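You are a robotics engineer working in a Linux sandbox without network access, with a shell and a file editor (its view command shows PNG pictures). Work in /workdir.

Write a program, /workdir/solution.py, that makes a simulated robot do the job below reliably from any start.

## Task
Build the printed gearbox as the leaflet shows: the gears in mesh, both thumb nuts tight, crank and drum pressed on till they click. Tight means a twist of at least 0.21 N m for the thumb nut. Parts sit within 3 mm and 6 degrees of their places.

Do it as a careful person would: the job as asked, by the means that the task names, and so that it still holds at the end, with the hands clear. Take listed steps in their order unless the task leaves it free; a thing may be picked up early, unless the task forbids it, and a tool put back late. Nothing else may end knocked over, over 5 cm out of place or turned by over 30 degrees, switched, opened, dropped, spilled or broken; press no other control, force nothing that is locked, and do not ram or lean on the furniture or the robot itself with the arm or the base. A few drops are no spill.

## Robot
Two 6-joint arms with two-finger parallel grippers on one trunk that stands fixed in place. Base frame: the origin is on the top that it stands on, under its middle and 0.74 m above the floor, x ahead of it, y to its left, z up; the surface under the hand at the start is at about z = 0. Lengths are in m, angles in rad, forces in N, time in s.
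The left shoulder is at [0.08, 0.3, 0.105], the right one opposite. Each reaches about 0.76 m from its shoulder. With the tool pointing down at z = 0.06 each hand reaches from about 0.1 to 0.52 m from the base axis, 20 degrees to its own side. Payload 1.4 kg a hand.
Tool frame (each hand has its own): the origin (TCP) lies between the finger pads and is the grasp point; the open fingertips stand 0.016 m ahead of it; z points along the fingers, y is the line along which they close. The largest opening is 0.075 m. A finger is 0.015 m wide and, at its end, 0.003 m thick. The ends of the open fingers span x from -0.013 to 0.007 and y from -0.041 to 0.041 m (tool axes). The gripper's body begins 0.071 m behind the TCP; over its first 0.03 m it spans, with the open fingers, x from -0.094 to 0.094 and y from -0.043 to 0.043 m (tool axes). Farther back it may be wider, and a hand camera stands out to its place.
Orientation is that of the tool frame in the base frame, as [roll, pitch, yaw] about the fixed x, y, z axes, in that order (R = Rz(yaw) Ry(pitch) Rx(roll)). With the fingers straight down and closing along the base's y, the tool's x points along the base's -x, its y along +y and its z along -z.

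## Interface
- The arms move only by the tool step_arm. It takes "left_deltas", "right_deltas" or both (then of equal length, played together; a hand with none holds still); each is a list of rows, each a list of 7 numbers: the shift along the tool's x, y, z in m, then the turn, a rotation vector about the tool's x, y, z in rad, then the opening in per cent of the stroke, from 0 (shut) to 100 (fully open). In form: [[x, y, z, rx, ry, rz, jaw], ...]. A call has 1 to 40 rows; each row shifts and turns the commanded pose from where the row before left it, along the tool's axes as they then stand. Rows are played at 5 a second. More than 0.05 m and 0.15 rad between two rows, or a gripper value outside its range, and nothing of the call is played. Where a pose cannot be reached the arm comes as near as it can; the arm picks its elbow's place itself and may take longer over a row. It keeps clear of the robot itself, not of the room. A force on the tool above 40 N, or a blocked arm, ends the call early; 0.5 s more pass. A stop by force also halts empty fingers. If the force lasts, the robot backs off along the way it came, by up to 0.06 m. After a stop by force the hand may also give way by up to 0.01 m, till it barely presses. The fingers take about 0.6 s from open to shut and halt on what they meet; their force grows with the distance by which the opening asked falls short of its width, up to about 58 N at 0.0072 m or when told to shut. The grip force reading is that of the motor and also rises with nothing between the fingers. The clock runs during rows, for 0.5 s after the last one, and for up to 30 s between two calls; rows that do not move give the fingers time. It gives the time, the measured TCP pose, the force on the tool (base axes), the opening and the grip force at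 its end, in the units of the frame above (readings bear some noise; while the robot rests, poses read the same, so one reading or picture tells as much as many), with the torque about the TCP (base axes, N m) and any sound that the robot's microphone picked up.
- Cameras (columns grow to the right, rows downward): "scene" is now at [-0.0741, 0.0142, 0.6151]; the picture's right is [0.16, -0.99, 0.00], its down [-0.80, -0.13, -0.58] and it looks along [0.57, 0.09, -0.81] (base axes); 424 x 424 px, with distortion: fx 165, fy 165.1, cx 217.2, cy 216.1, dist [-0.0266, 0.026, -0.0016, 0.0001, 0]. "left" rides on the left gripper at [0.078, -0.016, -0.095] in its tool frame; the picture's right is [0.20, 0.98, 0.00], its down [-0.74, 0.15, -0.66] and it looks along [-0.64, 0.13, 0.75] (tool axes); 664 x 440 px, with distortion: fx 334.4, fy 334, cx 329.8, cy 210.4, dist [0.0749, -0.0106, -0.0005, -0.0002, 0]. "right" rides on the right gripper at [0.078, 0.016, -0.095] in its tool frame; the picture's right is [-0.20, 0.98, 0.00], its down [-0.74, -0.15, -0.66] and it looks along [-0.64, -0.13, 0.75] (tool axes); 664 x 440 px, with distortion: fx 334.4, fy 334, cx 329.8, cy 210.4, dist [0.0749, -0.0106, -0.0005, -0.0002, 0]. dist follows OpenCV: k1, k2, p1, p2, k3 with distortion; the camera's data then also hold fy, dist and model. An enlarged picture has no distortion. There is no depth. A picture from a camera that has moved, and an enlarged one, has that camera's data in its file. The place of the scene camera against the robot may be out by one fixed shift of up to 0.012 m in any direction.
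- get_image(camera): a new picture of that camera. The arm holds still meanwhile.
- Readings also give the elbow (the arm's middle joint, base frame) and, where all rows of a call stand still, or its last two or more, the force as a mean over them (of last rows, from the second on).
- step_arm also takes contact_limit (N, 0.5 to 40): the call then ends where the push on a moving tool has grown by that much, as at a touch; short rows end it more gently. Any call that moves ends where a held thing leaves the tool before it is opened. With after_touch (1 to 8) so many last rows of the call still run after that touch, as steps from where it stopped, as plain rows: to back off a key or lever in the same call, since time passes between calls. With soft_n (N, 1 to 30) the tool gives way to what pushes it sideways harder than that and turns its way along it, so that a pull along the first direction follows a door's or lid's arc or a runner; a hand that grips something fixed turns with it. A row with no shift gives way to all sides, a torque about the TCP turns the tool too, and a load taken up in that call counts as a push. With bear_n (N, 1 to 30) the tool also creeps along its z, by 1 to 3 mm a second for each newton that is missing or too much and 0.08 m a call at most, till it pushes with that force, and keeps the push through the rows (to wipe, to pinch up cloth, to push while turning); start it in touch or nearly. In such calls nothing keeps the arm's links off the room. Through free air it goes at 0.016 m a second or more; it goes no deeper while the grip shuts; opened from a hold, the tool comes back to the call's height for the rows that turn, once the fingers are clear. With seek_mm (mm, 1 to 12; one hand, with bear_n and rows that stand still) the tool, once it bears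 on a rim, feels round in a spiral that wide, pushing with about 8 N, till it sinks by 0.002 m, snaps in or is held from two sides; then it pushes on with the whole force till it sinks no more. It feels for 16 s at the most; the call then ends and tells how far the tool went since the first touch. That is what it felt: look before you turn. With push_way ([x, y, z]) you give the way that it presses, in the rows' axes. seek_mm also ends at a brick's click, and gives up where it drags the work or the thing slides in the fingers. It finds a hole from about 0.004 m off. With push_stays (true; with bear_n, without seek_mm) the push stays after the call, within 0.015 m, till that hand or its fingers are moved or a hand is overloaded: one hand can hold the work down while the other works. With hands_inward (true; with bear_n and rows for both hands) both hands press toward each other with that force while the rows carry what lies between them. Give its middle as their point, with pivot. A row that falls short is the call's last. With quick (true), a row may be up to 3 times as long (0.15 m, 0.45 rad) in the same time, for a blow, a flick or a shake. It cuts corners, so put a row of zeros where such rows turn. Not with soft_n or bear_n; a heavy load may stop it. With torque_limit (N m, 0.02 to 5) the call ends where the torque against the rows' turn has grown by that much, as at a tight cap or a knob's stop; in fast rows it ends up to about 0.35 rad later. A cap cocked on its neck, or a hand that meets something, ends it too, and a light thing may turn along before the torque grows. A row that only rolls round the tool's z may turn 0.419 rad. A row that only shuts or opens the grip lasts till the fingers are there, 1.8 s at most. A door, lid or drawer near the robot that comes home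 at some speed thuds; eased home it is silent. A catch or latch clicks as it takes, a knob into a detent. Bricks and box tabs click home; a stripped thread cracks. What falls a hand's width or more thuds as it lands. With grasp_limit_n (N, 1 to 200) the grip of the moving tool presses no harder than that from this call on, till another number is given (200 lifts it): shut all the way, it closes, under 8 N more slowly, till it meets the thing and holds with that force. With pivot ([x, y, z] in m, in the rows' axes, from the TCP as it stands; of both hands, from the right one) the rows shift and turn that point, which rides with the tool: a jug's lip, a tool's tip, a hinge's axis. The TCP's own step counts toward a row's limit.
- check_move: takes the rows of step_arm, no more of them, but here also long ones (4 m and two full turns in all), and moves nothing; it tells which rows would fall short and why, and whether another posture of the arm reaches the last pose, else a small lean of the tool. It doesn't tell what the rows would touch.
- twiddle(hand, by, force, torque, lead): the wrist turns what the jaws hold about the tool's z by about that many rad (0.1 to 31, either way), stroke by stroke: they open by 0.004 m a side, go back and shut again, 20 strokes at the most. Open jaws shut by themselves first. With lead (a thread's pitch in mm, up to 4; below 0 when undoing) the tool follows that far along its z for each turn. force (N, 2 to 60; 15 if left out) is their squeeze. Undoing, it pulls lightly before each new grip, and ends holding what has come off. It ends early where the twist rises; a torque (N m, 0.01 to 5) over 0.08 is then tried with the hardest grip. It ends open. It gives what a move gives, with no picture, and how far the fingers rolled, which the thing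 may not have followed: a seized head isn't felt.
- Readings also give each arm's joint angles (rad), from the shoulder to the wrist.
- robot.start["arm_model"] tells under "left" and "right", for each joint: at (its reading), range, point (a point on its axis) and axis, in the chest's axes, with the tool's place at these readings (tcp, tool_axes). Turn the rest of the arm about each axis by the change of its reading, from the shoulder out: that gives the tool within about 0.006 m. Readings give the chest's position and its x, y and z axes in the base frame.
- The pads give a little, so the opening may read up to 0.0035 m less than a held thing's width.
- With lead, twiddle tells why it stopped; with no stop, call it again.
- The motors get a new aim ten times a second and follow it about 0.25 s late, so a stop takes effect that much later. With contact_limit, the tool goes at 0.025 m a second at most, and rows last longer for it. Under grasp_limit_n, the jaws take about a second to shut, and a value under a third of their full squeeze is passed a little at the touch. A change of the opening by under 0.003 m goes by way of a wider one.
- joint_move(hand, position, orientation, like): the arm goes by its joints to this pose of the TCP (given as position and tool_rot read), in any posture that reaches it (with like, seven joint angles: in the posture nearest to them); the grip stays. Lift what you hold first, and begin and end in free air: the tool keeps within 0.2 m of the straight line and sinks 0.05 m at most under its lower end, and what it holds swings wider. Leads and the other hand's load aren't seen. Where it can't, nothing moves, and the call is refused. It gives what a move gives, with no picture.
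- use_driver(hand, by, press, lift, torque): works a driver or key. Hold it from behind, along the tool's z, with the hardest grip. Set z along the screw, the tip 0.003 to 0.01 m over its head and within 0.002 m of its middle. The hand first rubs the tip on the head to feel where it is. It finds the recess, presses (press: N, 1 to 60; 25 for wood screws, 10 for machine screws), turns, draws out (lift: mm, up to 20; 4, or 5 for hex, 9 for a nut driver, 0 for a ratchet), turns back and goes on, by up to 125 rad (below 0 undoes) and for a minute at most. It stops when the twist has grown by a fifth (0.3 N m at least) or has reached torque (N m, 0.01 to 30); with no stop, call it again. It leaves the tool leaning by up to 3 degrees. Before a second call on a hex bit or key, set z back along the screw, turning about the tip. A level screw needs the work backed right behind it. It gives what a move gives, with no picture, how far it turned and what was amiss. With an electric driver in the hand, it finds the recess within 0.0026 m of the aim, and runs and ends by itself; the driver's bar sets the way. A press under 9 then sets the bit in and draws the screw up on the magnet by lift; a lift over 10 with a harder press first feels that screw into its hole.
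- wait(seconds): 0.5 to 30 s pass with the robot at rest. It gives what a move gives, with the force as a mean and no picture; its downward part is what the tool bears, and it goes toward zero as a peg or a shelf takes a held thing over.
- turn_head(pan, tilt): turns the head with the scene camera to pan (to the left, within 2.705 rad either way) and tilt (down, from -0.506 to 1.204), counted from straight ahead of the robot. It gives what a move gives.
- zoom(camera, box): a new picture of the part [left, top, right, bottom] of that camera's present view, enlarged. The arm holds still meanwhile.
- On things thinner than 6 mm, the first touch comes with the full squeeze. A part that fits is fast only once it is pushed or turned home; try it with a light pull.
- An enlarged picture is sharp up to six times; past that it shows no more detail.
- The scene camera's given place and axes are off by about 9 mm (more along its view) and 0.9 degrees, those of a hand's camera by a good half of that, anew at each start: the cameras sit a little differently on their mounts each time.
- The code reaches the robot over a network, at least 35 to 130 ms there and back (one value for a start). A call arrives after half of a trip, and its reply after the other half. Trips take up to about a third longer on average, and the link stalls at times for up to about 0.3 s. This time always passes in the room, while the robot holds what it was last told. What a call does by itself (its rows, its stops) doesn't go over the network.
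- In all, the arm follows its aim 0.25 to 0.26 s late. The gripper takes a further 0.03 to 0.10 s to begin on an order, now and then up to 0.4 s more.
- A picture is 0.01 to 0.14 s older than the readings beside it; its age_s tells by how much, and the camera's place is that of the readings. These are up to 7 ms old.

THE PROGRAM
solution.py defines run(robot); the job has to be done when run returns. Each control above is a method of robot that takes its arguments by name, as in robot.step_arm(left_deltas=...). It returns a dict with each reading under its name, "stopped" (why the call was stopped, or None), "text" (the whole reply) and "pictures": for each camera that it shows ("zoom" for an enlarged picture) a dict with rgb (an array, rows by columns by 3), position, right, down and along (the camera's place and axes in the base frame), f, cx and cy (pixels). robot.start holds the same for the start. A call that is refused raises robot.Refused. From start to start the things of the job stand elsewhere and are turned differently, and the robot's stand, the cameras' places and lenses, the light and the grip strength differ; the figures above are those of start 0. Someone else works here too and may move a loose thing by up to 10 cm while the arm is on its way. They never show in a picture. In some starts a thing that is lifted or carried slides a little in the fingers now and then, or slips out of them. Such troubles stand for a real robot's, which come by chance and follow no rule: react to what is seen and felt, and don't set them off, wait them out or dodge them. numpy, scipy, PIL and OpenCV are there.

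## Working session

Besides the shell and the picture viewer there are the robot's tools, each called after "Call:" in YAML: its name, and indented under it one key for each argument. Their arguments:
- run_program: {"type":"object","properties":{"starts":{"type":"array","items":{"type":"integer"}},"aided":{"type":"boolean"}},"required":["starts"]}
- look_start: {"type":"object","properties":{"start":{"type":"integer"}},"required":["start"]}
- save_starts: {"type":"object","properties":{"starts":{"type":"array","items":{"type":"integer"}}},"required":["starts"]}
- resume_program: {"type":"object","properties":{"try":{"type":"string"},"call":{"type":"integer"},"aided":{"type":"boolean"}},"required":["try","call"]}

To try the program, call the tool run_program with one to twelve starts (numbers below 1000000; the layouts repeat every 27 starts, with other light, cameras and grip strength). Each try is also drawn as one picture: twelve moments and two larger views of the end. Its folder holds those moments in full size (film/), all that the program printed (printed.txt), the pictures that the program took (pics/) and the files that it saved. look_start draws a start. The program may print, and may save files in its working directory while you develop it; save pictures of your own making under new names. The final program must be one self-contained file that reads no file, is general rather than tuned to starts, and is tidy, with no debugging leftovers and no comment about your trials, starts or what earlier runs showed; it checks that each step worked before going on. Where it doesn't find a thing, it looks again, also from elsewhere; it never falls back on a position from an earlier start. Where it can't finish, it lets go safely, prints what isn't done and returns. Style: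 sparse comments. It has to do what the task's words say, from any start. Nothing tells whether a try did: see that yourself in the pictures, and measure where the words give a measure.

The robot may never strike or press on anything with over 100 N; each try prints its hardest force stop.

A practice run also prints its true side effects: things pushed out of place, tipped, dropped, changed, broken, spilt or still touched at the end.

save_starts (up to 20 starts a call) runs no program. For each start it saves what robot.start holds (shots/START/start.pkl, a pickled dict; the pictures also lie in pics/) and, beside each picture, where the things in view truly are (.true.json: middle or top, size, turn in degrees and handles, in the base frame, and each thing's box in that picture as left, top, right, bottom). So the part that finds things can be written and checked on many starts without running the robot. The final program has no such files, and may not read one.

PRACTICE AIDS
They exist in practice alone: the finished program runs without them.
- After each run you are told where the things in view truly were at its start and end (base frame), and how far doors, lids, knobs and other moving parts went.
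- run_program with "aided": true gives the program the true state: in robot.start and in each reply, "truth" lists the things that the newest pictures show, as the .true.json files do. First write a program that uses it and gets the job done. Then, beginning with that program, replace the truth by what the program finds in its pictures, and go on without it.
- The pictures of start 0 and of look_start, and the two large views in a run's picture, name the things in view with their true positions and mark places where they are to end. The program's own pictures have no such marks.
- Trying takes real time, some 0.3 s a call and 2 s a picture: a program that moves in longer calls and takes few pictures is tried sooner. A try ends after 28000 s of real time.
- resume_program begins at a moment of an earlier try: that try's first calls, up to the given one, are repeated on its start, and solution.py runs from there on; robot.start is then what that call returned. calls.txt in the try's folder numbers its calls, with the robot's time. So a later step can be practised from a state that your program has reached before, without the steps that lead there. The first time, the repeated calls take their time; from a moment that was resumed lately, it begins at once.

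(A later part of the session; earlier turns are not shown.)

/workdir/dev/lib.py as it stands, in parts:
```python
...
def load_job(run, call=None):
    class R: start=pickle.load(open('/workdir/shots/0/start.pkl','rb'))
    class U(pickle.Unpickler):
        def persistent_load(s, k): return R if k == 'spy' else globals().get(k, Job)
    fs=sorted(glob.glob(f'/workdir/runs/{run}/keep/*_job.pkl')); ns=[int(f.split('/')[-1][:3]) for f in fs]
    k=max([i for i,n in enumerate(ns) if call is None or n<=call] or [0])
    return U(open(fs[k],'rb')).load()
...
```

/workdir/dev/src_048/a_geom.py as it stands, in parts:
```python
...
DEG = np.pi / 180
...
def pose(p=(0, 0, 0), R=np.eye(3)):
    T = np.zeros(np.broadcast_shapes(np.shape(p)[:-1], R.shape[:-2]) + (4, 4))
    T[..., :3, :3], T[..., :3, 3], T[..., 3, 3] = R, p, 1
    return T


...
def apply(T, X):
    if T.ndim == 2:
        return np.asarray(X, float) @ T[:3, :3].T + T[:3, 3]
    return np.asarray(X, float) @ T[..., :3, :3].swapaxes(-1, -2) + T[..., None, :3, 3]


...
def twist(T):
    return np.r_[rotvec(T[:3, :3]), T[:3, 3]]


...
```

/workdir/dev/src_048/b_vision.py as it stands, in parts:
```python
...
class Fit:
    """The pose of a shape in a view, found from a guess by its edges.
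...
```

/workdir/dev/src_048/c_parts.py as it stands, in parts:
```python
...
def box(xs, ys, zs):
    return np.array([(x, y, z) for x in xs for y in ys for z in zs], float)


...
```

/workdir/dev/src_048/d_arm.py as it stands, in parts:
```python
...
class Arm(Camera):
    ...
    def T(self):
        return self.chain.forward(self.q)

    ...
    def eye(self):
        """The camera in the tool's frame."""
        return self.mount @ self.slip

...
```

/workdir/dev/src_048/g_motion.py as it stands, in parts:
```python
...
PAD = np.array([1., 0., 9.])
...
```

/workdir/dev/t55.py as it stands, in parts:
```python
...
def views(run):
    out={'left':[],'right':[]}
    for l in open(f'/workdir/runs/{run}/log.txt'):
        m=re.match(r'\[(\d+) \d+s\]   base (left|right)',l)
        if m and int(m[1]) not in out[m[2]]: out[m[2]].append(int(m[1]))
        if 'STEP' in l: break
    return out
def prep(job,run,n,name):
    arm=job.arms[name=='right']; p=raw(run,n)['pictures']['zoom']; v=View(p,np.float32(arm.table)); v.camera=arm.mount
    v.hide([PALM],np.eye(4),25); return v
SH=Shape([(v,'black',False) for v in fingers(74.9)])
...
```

View /workdir/pics/a.png

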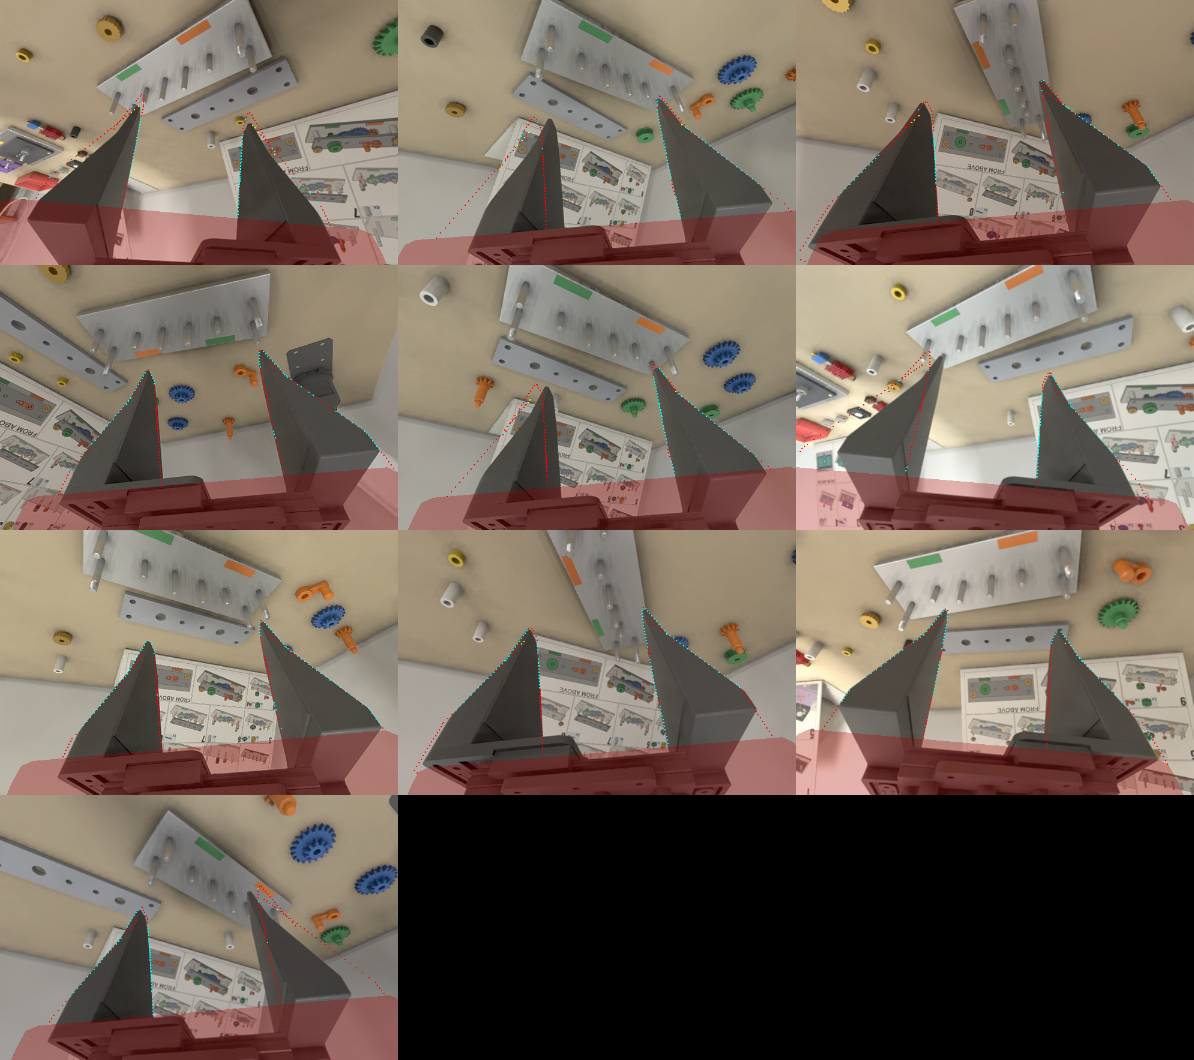

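```bash
cd /workdir/dev; cat > t56.py <<'EOF'
from t55 import *
import multiprocessing as mp
def new(v):
    sigma=(.5,.5,.5,6,6,8); I=np.eye(4)
    fit=max((Fit(v,SH,I,sigma,24,pose(d)) for d in box((-7,0,7),(-4,4),(-6,4,14))),key=lambda f:f.count)
    for _ in range(2):
        fit=max([fit,*(Fit(v,SH,I,sigma,8,fit.T@pose(d)) for d in np.vstack([np.eye(3),-np.eye(3),[[0,0,0]]])*2)],key=lambda f:f.count)
    return fit
def one(run):
    job=load_job(run,0); out=[]
    for name in ('left','right'):
        row=[]
        for k,n in enumerate(views(run)[name][:3]):
            v=prep(job,run,n,name); t=time.time()
            old=max((Fit(v,SH,np.eye(4),(.5,.5,.5,4,4,4),r) for r in (24,12)),key=lambda f:f.count); f=new(v)
            row.append([(g.share,apply(g.T,PAD)-PAD,twist(g.T)[:3]/DEG) for g in (old,f)])
        out.append((run,name,row,time.time()-t))
    return out
if __name__=='__main__':
    R=sum(mp.Pool(2).map(one,[os.path.basename(d) for d in sorted(glob.glob('/workdir/runs/04[1458]*'))]),[])
    pickle.dump(R,open('/tmp/t56.pkl','wb'))
    np.set_printoptions(precision=1)
    for run,name,row,t in R:
        P=np.array([r[1][1] for r in row])
        print(run[4:],name[0],'old %.2f'%row[0][0][0],'new',' '.join('%.2f'%r[1][0] for r in row),P[0],row[0][1][2],'spread',np.ptp(P,axis=0),'old-new',row[0][0][1]-np.median(P,0),'%.1fs'%t)
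EOF
python3 t56.py
```

```text
start100 l old 0.73 new 0.74 0.75 0.76 [2.9 1.8 6.8] [-0.   0.5  0.2] spread [0.  0.1 0.1] old-new [ 0.  -0.  -0.2] 0.6s
start100 r old 0.78 new 0.79 0.75 0.77 [ 1.  -4.1  4.6] [ 0.   0.4 -0.1] spread [0.1 0.1 0.2] old-new [ 0.   0.  -0.1] 0.6s
start101 l old 0.78 new 0.77 0.75 0.75 [-1.2 -1.6 11.5] [-0.3  0.3  0.3] spread [0.  0.  0.1] old-new [-0.  -0.1 -0.4] 0.6s
start101 r old 0.77 new 0.79 0.77 0.76 [-2.9  0.6  4.9] [-0.3  0.5  0.1] spread [0.1 0.1 0.1] old-new [ 0.   0.  -0.1] 0.7s
start102 l old 0.83 new 0.84 0.83 0.81 [ 3.2 -4.5  2.7] [-0.2  0.6  0.1] spread [0.1 0.  0.1] old-new [-0.   0.  -0.1] 0.6s
start102 r old 0.71 new 0.72 0.79 0.76 [-3.   3.4  2. ] [-0.2  0.1 -0. ] spread [0.  0.1 0.4] old-new [ 0.  -0.1  0.3] 0.8s
start103 l old 0.43 new 0.75 0.75 0.74 [-14.8   0.3   5.9] [ 0.3 -0.1  0. ] spread [0.  0.  0.3] old-new [ 3.4 -0.   3.9] 0.5s
start103 r old 0.80 new 0.80 0.81 0.76 [-2.7 -0.3  2.7] [ 0.2  0.5 -0.2] spread [0. 0. 0.] old-new [ 0.  0. -0.] 0.5s
start104 l old 0.78 new 0.78 0.78 0.79 [-1.8 -1.5  3.5] [0.4 0.5 0.2] spread [0.1 0.1 0.1] old-new [ 0.  0. -0.] 0.5s
start104 r old 0.83 new 0.83 0.83 0.83 [ 4.   3.5 -1.7] [ 0.4  0.6 -0.1] spread [0. 0. 0.] old-new [-0.  0.  0.] 0.5s
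start105 l old 0.76 new 0.78 0.77 0.79 [-4.   1.   9.9] [-0.2  0.2  0.2] spread [0.  0.  0.1] old-new [ 0.1 -0.1 -0.3] 0.5s
start105 r old 0.78 new 0.76 0.75 0.75 [-3.3  1.3  9.9] [ 0.1  0.4 -0.3] spread [0.  0.  0.1] old-new [ 0.1  0.  -0.2] 0.5s
start106 l old 0.84 new 0.85 0.84 0.83 [ 3.6 -2.8 -2.3] [-0.4  0.6  0.1] spread [0.1 0.  0.1] old-new [ 0.  0. -0.] 0.6s
start106 r old 0.81 new 0.82 0.79 0.80 [-0.7 -1.   0.4] [ 0.4  0.3 -0.2] spread [0. 0. 0.] old-new [-0.  0. -0.] 0.5s
start107 l old 0.80 new 0.80 0.81 0.81 [-6.5  0.3  5.1] [-0.3  0.5  0.2] spread [0.1 0.  0. ] old-new [ 0.  -0.  -0.1] 0.5s
start107 r old 0.82 new 0.81 0.80 0.76 [-6.4  0.6  7.4] [ 0.1  0.3 -0.1] spread [0.1 0.1 0.1] old-new [ 0.1  0.  -0.1] 0.6s
start108 l old 0.76 new 0.75 0.79 0.76 [ 2.  -1.2  0.7] [ 0.4  0.1 -0.1] spread [0.  0.  0.2] old-new [-0.  0. -0.] 0.5s
start108 r old 0.35 new 0.79 0.78 0.77 [-18.7   2.9  15.1] [ 0.3  0.5 -0.2] spread [0.  0.  0.1] old-new [ 13.6  -3.6 -18.7] 0.5s
start109 l old 0.81 new 0.83 0.79 0.81 [-9.1 -0.6  8.9] [-0.   0.5  0. ] spread [0.1 0.  0.1] old-new [ 0.1 -0.  -0.2] 0.5s
start109 r old 0.82 new 0.83 0.84 0.82 [-5.9  0.5  2.5] [-0.   0.7  0. ] spread [0.1 0.1 0.1] old-new [ 0.   0.1 -0.1] 0.5s
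start110 l old 0.65 new 0.70 0.72 0.71 [-4.8  6.2  9.8] [-0.   0.4  0. ] spread [0.1 0.  0. ] old-new [ 0.2 -0.2 -2. ] 0.5s
start110 r old 0.81 new 0.79 0.78 0.75 [-5.9 -2.2 11.3] [ 0.1  0.6 -0.2] spread [0.  0.1 0.1] old-new [ 0.2  0.1 -0.3] 0.6s
start111 l old 0.79 new 0.80 0.81 0.81 [-3.2  0.5  4.3] [0.1 0.5 0. ] spread [0.  0.  0.2] old-new [ 0.   0.  -0.2] 0.5s
start111 r old 0.80 new 0.79 0.73 0.76 [-6.6 -5.1  9.9] [ 0.2  0.6 -0.1] spread [0.1 0.  0.1] old-new [ 0.   0.1 -0.2] 0.5s
start112 l old 0.79 new 0.77 0.80 0.79 [-5.  -0.1  9.5] [0.1 0.5 0.1] spread [0.1 0.  0. ] old-new [ 0.1 -0.  -0.3] 0.6s
start112 r old 0.77 new 0.78 0.77 0.81 [-7.   1.2  5.6] [ 0.2  0.5 -0.1] spread [0.  0.  0.2] old-new [ 0.1  0.  -0.1] 0.6s
start113 l old 0.78 new 0.79 0.76 0.77 [ 4.4 -1.5 -1.2] [0.2 0.6 0.1] spread [0. 0. 0.] old-new [-0.1 -0.   0. ] 0.7s
start113 r old 0.78 new 0.78 0.75 0.75 [-3.4 -3.2  9.3] [-0.1  0.6 -0.1] spread [0.1 0.1 0.1] old-new [ 0.   0.  -0.2] 0.5s
start114 l old 0.79 new 0.79 0.79 0.82 [-4.2  0.9  2.5] [0.3 0.5 0.2] spread [0.1 0.  0.2] old-new [ 0.   0.  -0.1] 0.5s
start114 r old 0.39 new 0.67 0.63 0.68 [ 3.5 -8.3  7.9] [ 0.4  0.4 -0.2] spread [0.1 0.1 0.1] old-new [ 0.4  1.4 -3.6] 0.6s
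start115 l old 0.78 new 0.80 0.78 0.82 [-5.8  3.5  5.8] [-0.5  0.4  0.3] spread [0.1 0.  0.2] old-new [-0.  -0.1 -0.3] 0.5s
start115 r old 0.76 new 0.78 0.79 0.76 [-4.3  3.1 11. ] [-0.2  0.6  0. ] spread [0.1 0.1 0.1] old-new [ 0.1  0.  -0.3] 0.5s
start116 l old 0.74 new 0.75 0.79 0.75 [ 2.6  7.4 -2.9] [0.4 0.6 0.1] spread [0.1 0.  0.2] old-new [-0.1 -0.   0.1] 0.5s
start116 r old 0.82 new 0.82 0.77 0.80 [-0.7 -0.2 -0.1] [ 0.5  0.6 -0.1] spread [0.  0.  0.2] old-new [-0. -0.  0.] 0.5s
start117 l old 0.82 new 0.83 0.82 0.84 [-7.8  0.2  1.9] [0.2 0.1 0.2] spread [0.  0.  0.2] old-new [ 0.  -0.  -0.1] 0.5s
start117 r old 0.84 new 0.82 0.86 0.83 [ 2.8  3.7 -5.5] [ 0.1  0.4 -0.1] spread [0.1 0.  0.2] old-new [-0.  -0.   0.1] 0.7s
start118 l old 0.76 new 0.78 0.82 0.81 [ 2.5 -1.7 -3.2] [0.4 0.6 0.1] spread [0.1 0.  0.1] old-new [-0.1  0.   0. ] 0.7s
start118 r old 0.77 new 0.79 0.73 0.80 [-6.9 -4.8  5.3] [-0.3  0.6 -0.2] spread [0.1 0.  0.2] old-new [ 0.1 -0.  -0. ] 0.6s
start119 l old 0.76 new 0.75 0.71 0.76 [ 1.3  1.  11.4] [ 0.2  0.6 -0. ] spread [0.  0.  0.2] old-new [ 0.1 -0.  -0.3] 0.7s
start119 r old 0.71 new 0.75 0.68 0.76 [ 5.4 -6.4 -3.6] [ 0.5  0.6 -0.2] spread [0.  0.1 0. ] old-new [-0.1  0.   0.1] 0.5s
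start120 l old 0.81 new 0.82 0.83 0.77 [-7.  -2.3  4.9] [0.2 0.5 0.1] spread [0.1 0.  0.2] old-new [ 0.  -0.  -0.1] 0.5s
start120 r old 0.38 new 0.65 0.68 0.69 [-4.3  2.8 13.1] [0.2 0.4 0. ] spread [0.1 0.1 0.3] old-new [ 1.4 -0.  -4.4] 0.5s
start121 l old 0.73 new 0.74 0.72 0.76 [4.9 2.3 3.2] [ 0.4  0.6 -0.1] spread [0.  0.  0.1] old-new [-0.  -0.  -0.1] 0.6s
start121 r old 0.72 new 0.72 0.76 0.76 [ 2.1 -2.8  5.9] [0.  0.6 0. ] spread [0.  0.1 0.4] old-new [ 0.  -0.   0.2] 0.5s
start122 l old 0.76 new 0.76 0.78 0.78 [ 0.7 -0.9  2.5] [-0.2  0.6  0.1] spread [0.1 0.  0.1] old-new [ 0. -0. -0.] 0.5s
start122 r old 0.82 new 0.79 0.77 0.80 [-7.8  0.7 11.2] [ 0.2  0.2 -0.3] spread [0.1 0.1 0.2] old-new [ 0.1  0.1 -0.5] 0.5s
start123 l old 0.58 new 0.76 0.76 0.73 [-4.7 -1.4 11.2] [0.2 0.4 0.2] spread [0.1 0.1 0.3] old-new [ 1.   0.2 -3.7] 0.5s
start123 r old 0.72 new 0.71 0.76 0.73 [-1.6 -0.8  7.8] [-0.   0.5  0. ] spread [0.  0.  0.2] old-new [ 0.   0.1 -0. ] 0.5s
start124 l old 0.86 new 0.86 0.82 0.84 [-9.7 -3.8  3.1] [-0.3  0.3  0.2] spread [0.  0.  0.2] old-new [ 0.1 -0.  -0.1] 0.5s
start124 r old 0.77 new 0.78 0.77 0.74 [-4.5 -3.5  9.6] [ 0.1  0.6 -0. ] spread [0.1 0.1 0.2] old-new [ 0.1  0.  -0.2] 0.6s
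start125 l old 0.82 new 0.82 0.81 0.81 [-3.6  2.7  2.9] [0.  0.2 0.2] spread [0. 0. 0.] old-new [ 0.  -0.  -0.1] 0.5s
start125 r old 0.79 new 0.80 0.80 0.81 [ 1.8 -3.8 -1.5] [ 0.4  0.5 -0.1] spread [0.  0.1 0.2] old-new [-0.  0. -0.] 0.6s
start126 l old 0.77 new 0.76 0.77 0.78 [-2.4 -1.9  5.6] [0.  0.6 0.1] spread [0.  0.  0.1] old-new [ 0.  -0.  -0.1] 0.5s
start126 r old 0.79 new 0.79 0.76 0.78 [-2.6  1.7  6.7] [ 0.2  0.6 -0.1] spread [0.  0.1 0.1] old-new [ 0.1  0.  -0.2] 0.5s
start127 l old 0.79 new 0.79 0.80 0.78 [-3.5 -2.   5.9] [-0.1  0.1  0.3] spread [0.  0.  0.1] old-new [ 0.   0.  -0.1] 0.5s
start127 r old 0.80 new 0.81 0.67 0.73 [-7.5  2.1  7.8] [-0.2  0.2 -0.1] spread [0.  0.1 0.3] old-new [ 0.   0.  -0.2] 0.5s
start128 l old 0.79 new 0.78 0.81 0.81 [-4.2  3.7  5.8] [-0.   0.6  0. ] spread [0.1 0.  0.1] old-new [ 0.1 -0.1 -0.2] 0.5s
start128 r old 0.81 new 0.82 0.78 0.73 [ 0.4 -2.2 -2.2] [-0.4  0.6 -0.1] spread [0.1 0.1 0.6] old-new [-0.   0.  -0.1] 0.5s
start129 l old 0.81 new 0.82 0.81 0.84 [-7.  -1.3  2.3] [0.  0.1 0. ] spread [0.  0.  0.3] old-new [ 0. -0. -0.] 0.5s
start129 r old 0.81 new 0.81 0.77 0.81 [-3.2 -2.7 -1. ] [ 0.2  0.5 -0.1] spread [0.1 0.1 0.1] old-new [-0.  0.  0.] 0.6s
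start130 l old 0.80 new 0.81 0.80 0.81 [-3.3  0.2  1.7] [-0.4  0.4  0.3] spread [0.1 0.1 0.2] old-new [ 0.   0.1 -0. ] 0.5s
start130 r old 0.78 new 0.79 0.75 0.76 [-4.4 -2.8  0.8] [ 0.2  0.6 -0. ] spread [0.1 0.1 0.1] old-new [ 0.  0. -0.] 0.7s
start131 l old 0.82 new 0.82 0.85 0.83 [-1.1  3.  -4.5] [ 0.   0.4 -0. ] spread [0.  0.  0.1] old-new [-0.  0.  0.] 0.5s
start131 r old 0.37 new 0.83 0.78 0.82 [-16.2  -0.3  10.2] [ 0.3  0.4 -0.1] spread [0.1 0.  0.1] old-new [ 10.5  -2.5 -13.9] 0.6s
start132 l old 0.43 new 0.78 0.77 0.76 [-11.3   3.3  16.1] [-0.1  0.5  0.2] spread [0.1 0.1 0.2] old-new [  9.2  -6.4 -14.8] 0.5s
start132 r old 0.75 new 0.74 0.72 0.73 [-1.5 -4.  12. ] [-0.   0.6  0. ] spread [0.  0.1 0.2] old-new [ 0.1  0.1 -0.4] 0.5s
start133 l old 0.77 new 0.78 0.78 0.76 [ 0.1 -5.2  9.2] [-0.3  0.4  0.2] spread [0.  0.  0.3] old-new [ 0.1 -0.  -0.2] 0.5s
start133 r old 0.77 new 0.78 0.77 0.76 [0.9 2.6 3.9] [-0.   0.6 -0.1] spread [0.  0.1 0.1] old-new [ 0.  0. -0.] 0.6s
start134 l old 0.75 new 0.75 0.72 0.73 [1.1 3.5 3.3] [-0.3  0.5  0.2] spread [0. 0. 0.] old-new [ 0.   0.  -0.1] 0.6s
start134 r old 0.81 new 0.79 0.78 0.79 [-3.9 -2.8  6.2] [-0.2  0.4  0.1] spread [0.  0.  0.1] old-new [ 0.1  0.1 -0.1] 0.5s
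start135 l old 0.79 new 0.80 0.79 0.81 [ 1.8 -1.3 -1.8] [0.1 0.6 0. ] spread [0.  0.  0.2] old-new [-0.   0.  -0.1] 0.5s
start135 r old 0.77 new 0.77 0.78 0.74 [-1.3  6.5 10.5] [-0.3  0.5 -0.1] spread [0.1 0.  0.4] old-new [ 0.1  0.  -0.4] 0.7s
start125 l old 0.81 new 0.81 0.81 0.80 [-3.6  2.7  2.9] [0.  0.2 0.2] spread [0.  0.  0.1] old-new [ 0.  -0.  -0.1] 0.7s
start125 r old 0.79 new 0.80 0.80 0.77 [ 1.8 -3.8 -1.5] [ 0.4  0.5 -0.1] spread [0.  0.  0.1] old-new [-0.  0. -0.] 0.8s
start136 l old 0.71 new 0.74 0.72 0.73 [ 0.8 -2.1  5.8] [0.3 0.4 0. ] spread [0.1 0.  0.2] old-new [0.  0.  0.1] 0.8s
start136 r old 0.48 new 0.79 0.78 0.81 [-8.1  3.4 10.4] [-0.1  0.6 -0. ] spread [0.  0.1 0. ] old-new [ 1.3  0.1 -4.4] 0.7s
start137 l old 0.79 new 0.78 0.80 0.78 [-3.  -1.1  7.9] [ 0.3  0.6 -0.1] spread [0.  0.  0.1] old-new [ 0.  -0.  -0.2] 0.7s
start137 r old 0.80 new 0.81 0.80 0.81 [0.1 3.3 2.8] [ 0.6  0.5 -0.2] spread [0.1 0.1 0. ] old-new [-0.  0. -0.] 0.6s
start138 l old 0.81 new 0.80 0.80 0.80 [-4.5  2.7  4.1] [0.1 0.5 0.3] spread [0.1 0.  0.1] old-new [-0.  -0.  -0.1] 0.5s
start138 r old 0.70 new 0.70 0.67 0.72 [ 2.1 -6.6  6.5] [ 0.2  0.6 -0. ] spread [0.1 0.  0.3] old-new [ 0.   0.  -0.2] 0.5s
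start139 l old 0.76 new 0.75 0.70 0.69 [-0.   5.2  3.2] [ 0.6  0.5 -0. ] spread [0.1 0.1 0.7] old-new [-0.  -0.1 -0.7] 0.5s
start139 r old 0.78 new 0.79 0.75 0.80 [1.7 0.8 0.3] [-0.1  0.5  0. ] spread [0.  0.1 0.1] old-new [-0. -0.  0.] 0.5s
start140 l old 0.81 new 0.82 0.81 0.82 [-3.5 -2.   2.1] [0.  0.5 0.1] spread [0.  0.  0.1] old-new [ 0. -0. -0.] 0.5s
start140 r old 0.81 new 0.83 0.85 0.82 [ 0.3  3.3 -0.5] [ 0.1  0.7 -0. ] spread [0. 0. 0.] old-new [-0. -0.  0.] 0.5s
start141 l old 0.79 new 0.79 0.79 0.79 [-4.5 -0.6  7.2] [0.2 0.5 0.1] spread [0.  0.  0.1] old-new [ 0.  -0.  -0.1] 0.7s
start141 r old 0.56 new 0.69 0.66 0.68 [ 3.5 -4.9 13.4] [-0.2  0.6  0. ] spread [0.1 0.  0. ] old-new [ 0.6  0.2 -1.8] 0.7s
start142 l old 0.47 new 0.66 0.68 0.71 [ 0.3  5.  14. ] [0.2 0.5 0.1] spread [0.1 0.  0.2] old-new [ 1.1 -0.  -4. ] 0.7s
start142 r old 0.81 new 0.82 0.83 0.80 [ 1.8  1.7 -3.7] [-0.1  0.6 -0.2] spread [0.  0.1 0.1] old-new [-0.  -0.1  0. ] 0.6s
start143 l old 0.55 new 0.73 0.72 0.74 [ 8.  -5.3 -5.3] [0.  0.3 0.1] spread [0.1 0.1 0.2] old-new [-1.7  1.5  3.4] 0.5s
start143 r old 0.82 new 0.82 0.83 0.79 [-9.2  2.9  6.1] [-0.   0.6 -0.3] spread [0.1 0.  0.1] old-new [ 0.1 -0.  -0.1] 0.5s
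start144 l old 0.69 new 0.70 0.69 0.66 [-8.4 -0.3  9. ] [-0.   0.2  0.1] spread [0.  0.  0.2] old-new [ 0.1 -0.  -0.2] 0.5s
start144 r old 0.45 new 0.80 0.81 0.78 [-10.6  -6.   11.5] [-0.2  0.6 -0.1] spread [0.  0.1 0.1] old-new [  8.1   5.6 -12.1] 0.5s
start145 l old 0.78 new 0.79 0.78 0.80 [ 4.8 -1.5 -1.6] [0.5 0.4 0. ] spread [0.  0.1 0.1] old-new [-0.  -0.  -0.1] 0.5s
start145 r old 0.81 new 0.79 0.74 0.79 [-3.2 -3.7  5.6] [ 0.2  0.6 -0.1] spread [0.1 0.  0.2] old-new [ 0.   0.1 -0.1] 0.5s
start146 l old 0.79 new 0.79 0.78 0.79 [-2.9 -0.4  3.7] [0.2 0.3 0.3] spread [0.  0.  0.1] old-new [ 0.   0.  -0.1] 0.5s
start146 r old 0.85 new 0.83 0.77 0.79 [-11.   -4.3   7.8] [ 0.1  0.4 -0. ] spread [0.1 0.1 0.2] old-new [ 0.1  0.  -0.2] 0.5s
```

```bash
cd /workdir; wc -l src/*.py; cat src/d_arm.py
```

```text
   155 src/a_geom.py
   331 src/b_vision.py
    86 src/c_parts.py
   312 src/d_arm.py
   203 src/e_find.py
   109 src/f_room.py
   233 src/g_motion.py
   308 src/h_stock.py
   250 src/i_job.py
   285 src/j_build.py
  2272 total


class Trouble(Exception):
    """A step that has to be tried afresh."""


class Stopped(Trouble):
    """A move that ended before its goal."""


class Dropped(Stopped):
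    """A move during which the part left the fingers."""

    def __init__(self, kind, place):
        super().__init__(f'the {kind} slipped out of the fingers')
        self.place = place


class NoWay(Trouble):
    """A move that was given up before it began."""


class Calibration:
    """A Kalman filter over what the readings leave out. For each arm: the camera's mount, six joint offsets
    and three sags. Then the scene camera's mount, and the turn and place of the gearbox base."""
    BASE = slice(36, 39)

    def __init__(self):
        arm = np.r_[[.5 * DEG] * 3, 3.5, 3.5, 4.5, np.array([2.5] * 6 + [1.3, 1.3, 1.]) * DEG]
        self.x, self.cover = np.zeros(39), np.diag(np.r_[arm, arm, [.8 * DEG] * 3, 7, 7, 10, 0, 0, 0] ** 2)

    @property
    def base(self):
        yaw, x, y = self.x[self.BASE]
        return flat(x, y, 0, yaw)

    def set_base(self, T):
        self.x[self.BASE], self.cover[self.BASE], self.cover[:, self.BASE] = (yaw_of(T), *T[:2, 3]), 0, 0
        self.loosen_base(10, 40)

    def loosen_base(self, degrees, mm):
        self.cover[self.BASE, self.BASE] += np.diag([degrees * DEG, mm, mm]) ** 2

    def update(self, H, miss, noise):
        S = H @ self.cover @ H.T
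        surprise = miss @ np.linalg.solve(S + noise, miss) / len(miss)
        gain = np.linalg.solve(S + noise * max(1, surprise / 3), H @ self.cover).T
        self.x += gain @ miss
        self.cover -= gain @ H @ self.cover
        self.cover = (self.cover + self.cover.T) / 2


class Camera:
    """A camera whose true pose is learnt from what it sees."""

    def __init__(self, robot, name, calibration, states):
        self.robot, self.name, self.calibration, self.states = robot, name, calibration, states
        self.lens = robot.start['pictures'][name]
        self.table = table_chroma(self.lens)

    @property
    def slip(self):
        return untwist(self.calibration.x[self.states[:6]])

    def zoom(self, point, span):
        """The whole picture, or span mm around a point."""
        lens, size = self.lens, np.array(self.lens['rgb'].shape[1::-1])
        corner, extent = np.zeros(2), size
        if point is not None:
            X = apply(inv(self.camera), point)
            ray = X[:2] / max(X[2], 20)
            extent = size * np.clip(2 * span * lens['f'] / max(X[2], 20) / size[1], 1 / 6, 1)
            middle = ray * (1 + lens['dist'][0] * min(ray @ ray, 1)) * lens['f'] + (lens['cx'], lens['cy'])
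            corner = np.clip(middle - extent / 2, 0, size - extent)
        return self.robot.zoom(camera=self.name, box=[float(v) for v in (*corner, *(corner + extent))])

    def twists(self):
        """How the camera moves in the room with each state of the calibration."""
        G = np.zeros((6, len(self.calibration.x)))
        G[:, self.states[:6]] = adjoint(self.camera)
        return G

    def effects(self, T, is_base):
        """How something at T seems to move, along its own axes, with each state of the calibration."""
        H = -adjoint(inv(T)) @ self.twists()
        if is_base:
            H[2, -3], H[3:5, -2:] = 1, T[:2, :2].T
        return H

    def doubt(self, T, is_base=False):
        H = self.effects(T, is_base)
        return np.sqrt(np.diag(H @ self.calibration.cover @ H.T)) / np.repeat([DEG, 1], 3)

    def learn(self, view, fit, place=None):
        """Takes in the sight of the base, or of something upright on the table near a place; gives its pose after that."""
        is_base = place is None
        expected = self.calibration.base if is_base else flat(*place[:2], 0, yaw_of(fit.T))
        H = self.effects(expected, is_base)
        play = H[:, self.states[6:12]] * .13 * DEG
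        doubt = np.array([.1 * DEG] * 3 + [.4] * 3 if is_base else [.1 * DEG, .1 * DEG, 1e3, 5, 5, .4])
        noise = fit.cover * (1 if is_base else 4) + play @ play.T + np.diag(doubt ** 2)
        self.calibration.update(H, twist(inv(expected) @ fit.T), noise)
        seen = inv(view.camera) @ fit.T
        view.camera = self.camera
        return view.camera @ seen


class Head(Camera):
    def __init__(self, robot, calibration):
        super().__init__(robot, 'scene', calibration, np.arange(30, 36))
        self.mount = camera_of(self.lens)

    @property
    def camera(self):
        return self.mount @ self.slip

    def look(self, point=None, span=0.):
        view = View(self.zoom(point, span)['pictures']['zoom'], self.table)
        self.mount, view.camera = view.camera, view.camera @ self.slip
        return view


class Arm(Camera):
    """One arm and its camera. Its poses and joint angles are the true ones, as far as they are known."""
    PLAY = np.array([.14, 0, 0, 0, .14, 0]) * DEG
    LAG = np.array([.08, .25, .2, .4, .5, .55]) * DEG + PLAY

    def __init__(self, robot, hand, calibration):
        super().__init__(robot, hand, calibration, np.arange(15) + (0 if hand == 'left' else 15))
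        self.chain = Chain(robot.start['arm_model'][hand], np.array(robot.start['chest position']) * 1e3)
        self.angles, self.slack, self.bias, self.lag = np.zeros((4, 6))
        self.held, self.width, self.adrift, self.clicks = None, 0., False, 0
        self.read(robot.start)
        self.command, self.opening = self.reading, 75.
        self.mount = inv(self.reading) @ camera_of(self.lens)
        self.limbs = self.cover_limbs()

    def cover_limbs(self):
        """Balls (x, y, z, radius) around the upper arm, the forearm and the wrist in the square posture."""
        _, shoulder, elbow, pitch, hinge, roll = self.chain.points
        axis = np.array([roll[0], roll[1], hinge[2]])
        housing = [(elbow + (x, -y, z), elbow + (x, y, z), 2, r) for x, y, z, r in ((0, 30, 0, 48), (0, 32, 68, 50), (45, 18, 64, 44))]
        runs = [[(shoulder + 60 * UP, elbow, 6, 44)], [*housing, (elbow + 50 * UP, pitch, 7, 42)],
                [(pitch - 40 * UP, axis, 2, 38), (axis, axis + (76, 0, 0), 4, 40)]]
        return [np.vstack([np.c_[np.linspace(a, b, n), np.full(n, r)] for a, b, n, r in link]) for link in runs]

    def balls(self, q, gap=None):
        """Centres and radii of balls around the arm: as it is, with its load, or else empty and open by gap."""
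        M, hand = self.chain.links(q), hand_balls(min(gap or self.gap, 75), self.mount)
        if self.held and gap is None:
            corners = SHAPES[self.held.kind].outermost
            hand = np.vstack([hand, np.c_[apply(self.held.T, corners), np.ones(len(corners))]])
        parts = [(M[5] @ self.chain.tcp, hand), *zip(M[1:4], self.limbs)]
        return np.concatenate([apply(T, b[:, :3]) for T, b in parts], -2), np.concatenate([b[:, 3] for _, b in parts])

    def links(self):
        """Centres and radii of the balls around the upper arm and the forearm."""
        return [values[-sum(map(len, self.limbs)):-len(self.limbs[-1])] for values in self.balls(self.q)]

    def read(self, reply):
        get = lambda name: np.array(reply[f'{self.name}_{name}'])
        self.note(pose(get('position') * 1e3, Rotation.from_euler('xyz', get('tool_rot')).as_matrix()), get('joint angles')[Chain.USED])
        self.gap, self.torque = get('finger_gap') * 1e3, get('torque')
        self.force = get('wrist_force')  #DEV
        self.clicks += bool(re.search('heard: .*(snap|click)', reply['text']))
        return reply

    def note(self, reading, angles):
        self.reading, finer = reading, self.chain.solve(reading)
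        self.turn_motors(finer if np.abs(finer - angles).max() < .05 else angles)

    def turn_motors(self, angles):
        self.slack, self.angles = np.clip(self.slack + self.angles - angles, -self.PLAY, self.PLAY), angles

    def error(self, q):
        x = self.calibration.x[self.states[6:]]
        error = x[:6] + 0 * q
        error[..., 1:4] += x[6:9] * self.chain.levers(q)
        return error

    @property
    def q(self):
        return self.angles + self.error(self.angles) + self.slack

    @property
    def T(self):
        return self.chain.forward(self.q)

    @property
    def eye(self):
        """The camera in the tool's frame."""
        return self.mount @ self.slip

    @property
    def camera(self):
        return self.T @ self.eye

    def margin(self, q):
        return self.chain.margin(q - self.error(q))

    def rows(self, poses):
        """The rows for these poses, rounded as the robot takes them, and where they end."""
        rows, end = [], self.command
        for T in poses:
            turn, shift = np.round(twist(inv(end) @ T).reshape(2, 3) / [[1], [1e3]], 4)
            rows.append([*map(float, shift), *map(float, turn), float(min(self.opening / .75, 100))])
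            end = end @ pose(shift * 1e3, rot(turn))
        return rows, end

    def play(self, poses, **options):
        rows, self.command = self.rows(poses)
        reply = self.read(self.robot.step_arm(**{self.name + '_deltas': rows}, **options))
        stop = reply['stopped'] or 'out of reach' * ('out of reach' in reply['text'])
        if stop:
            self.command, self.adrift = self.reading, True
        if self.held and (self.gap < self.width - 4 or 'left the tool' in stop):
            drop = Dropped(self.held.kind, self.T[:3, 3] * (1, 1, 0))
            self.grip(self.width + 8)
            raise drop
        if stop:
            raise Stopped(stop)

    def follow(self, path, speed=35., spin=.11, free=True, **options):
        """Runs through the joint angles of path, gently at both ends, making up for the joints' friction."""
        path = np.vstack([self.q, path])
        path = np.vstack([np.linspace(a, b, 8, endpoint=False) for a, b in zip(path, path[1:])] + [path[-1]])
        T = self.chain.forward(path)
        turn = np.linalg.norm(rotvec(T[:-1, :3, :3].swapaxes(1, 2) @ T[1:, :3, :3]), axis=1)
        run = np.r_[0, np.cumsum(np.maximum(np.linalg.norm(np.diff(T[:, :3, 3], axis=0), axis=1) / speed, turn / spin) + 1e-9)]
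        count = int(run[-1] + 2) if run[-1] < 2 else int(run[-1] + 3.3)
        pace = np.minimum(.33 * np.minimum(np.arange(count) + 1, count - np.arange(count)), 1)
        goals = np.stack([np.interp(np.cumsum(pace) / pace.sum() * run[-1], run, q) for q in path.T], 1)
        motors, aims = goals - self.error(goals - self.error(goals)), []
        for step, motor in zip(np.diff(goals, axis=0, prepend=path[:1]), motors):
            self.lag = np.clip(self.lag + 8 * step, -self.LAG, self.LAG)
            aims.append(np.clip(motor + self.lag + self.bias, self.chain.limits[:, 0] + .004, self.chain.limits[:, 1] - .004))
        poses = self.bridged(list(self.chain.forward(np.array(aims + aims[-1:] * (speed < 20)))))
        for motor in motors[:-2]:
            self.turn_motors(motor)
        for k in range(0, len(poses), 40):
            self.play(poses[k:k + 40], **options)
        DEV.setdefault('moves', []).append((self.name, path[0], path[-1], self.q, aims[-1] - self.angles, self.lag, self.bias, free, speed, self.gap))  #DEV
        if free:
            self.bias = np.clip(self.bias + .5 * (path[-1] - self.q), -3 * DEG, 3 * DEG)

    def bridged(self, poses):
        """Fills in rows wherever one would be too long."""
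        filled = []
        for A, B in zip([self.command, *poses], poses):
            step = twist(inv(A) @ B)
            filled += list(between(A, B, int(max(np.linalg.norm(step[:3]) / .148, np.linalg.norm(step[3:]) / 49)) + 2)[1:])
        return filled

    def line(self, *poses, **options):
        """Straight moves through the poses."""
        way = [between(A, B, int(np.linalg.norm(twist(inv(A) @ B) * np.repeat([200, 1], 3)) / 12) + 2)[1:] for A, B in zip([self.T, *poses], poses)]
        path = self.chain.solve(np.concatenate(way))
        if self.margin(path).min() < -.02:
            raise Trouble('the arm does not reach there')
        self.follow(path, **options)

    def settle(self, T, point=(0, 0, 0), tolerance=.8, tries=4):
        """Nudges the tool till one of its points is over where it would be at T."""
        for _ in range(tries):
            miss = apply(T, point) - apply(self.T, point)
            if np.hypot(*miss[:2]) < tolerance and abs(miss[2]) < 2.5:
                break
            self.line(T, speed=15)

    def regain(self):
        """Tells the arm its pose outright after the robot has shifted the commanded one by itself."""
        if self.adrift:
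            position, turn = self.command[:3, 3] / 1e3, Rotation.from_matrix(self.command[:3, :3]).as_euler('xyz')
            with suppress(self.robot.Refused):
                self.read(self.robot.joint_move(hand=self.name, position=position.tolist(), orientation=turn.tolist(),
                                                like=np.insert(self.angles, 2, 0.).tolist()))
                self.adrift = False

    def grip(self, opening):
        self.opening, self.held = opening, None
        with suppress(Stopped):
            self.play([self.command])
        self.width = self.gap

    def look(self, point=None, span=0.):
        view = View(self.zoom(point, span)['pictures']['zoom'], self.table)
        self.note(view.camera @ inv(self.mount), self.angles)
        view.camera = self.camera
        doubt = np.sqrt(np.diag(self.calibration.cover)[self.states[3:5]].max())
        view.hide(fingers(self.gap) + [PALM], self.T, view.f / 115 * (.3 + doubt))
        return view

    def twists(self):
        points, axes = self.chain.lines(self.q)
        joints = np.c_[axes, np.cross(points, axes)].T
        G = super().twists()
        G[:, self.states[6:]] = np.c_[joints, joints[:, 1:4] * self.chain.levers(self.angles)]
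        return G

    def find_fingers(self, view):
        """Fixes the camera's mount by the outline of the open fingers."""
        bare = view.fork(0)
        bare.hide([PALM], self.T, 25)
        shape = Shape([(v, 'black', False) for v in fingers(self.gap)])
        fit = max((Fit(bare, shape, self.T, (.5, .5, .5, 4, 4, 4), reach) for reach in (24, 12)), key=lambda f: f.count)
        if fit.share < .5:
            return False
        H = np.zeros((6, len(self.calibration.x)))
        H[:, self.states[:6]] = -adjoint(self.eye)
        self.calibration.update(H, twist(inv(self.T) @ fit.T), fit.cover + np.diag([.5 * DEG] * 3 + [.7, .4, 1.2]) ** 2)
        view.camera = self.camera
        return True
```

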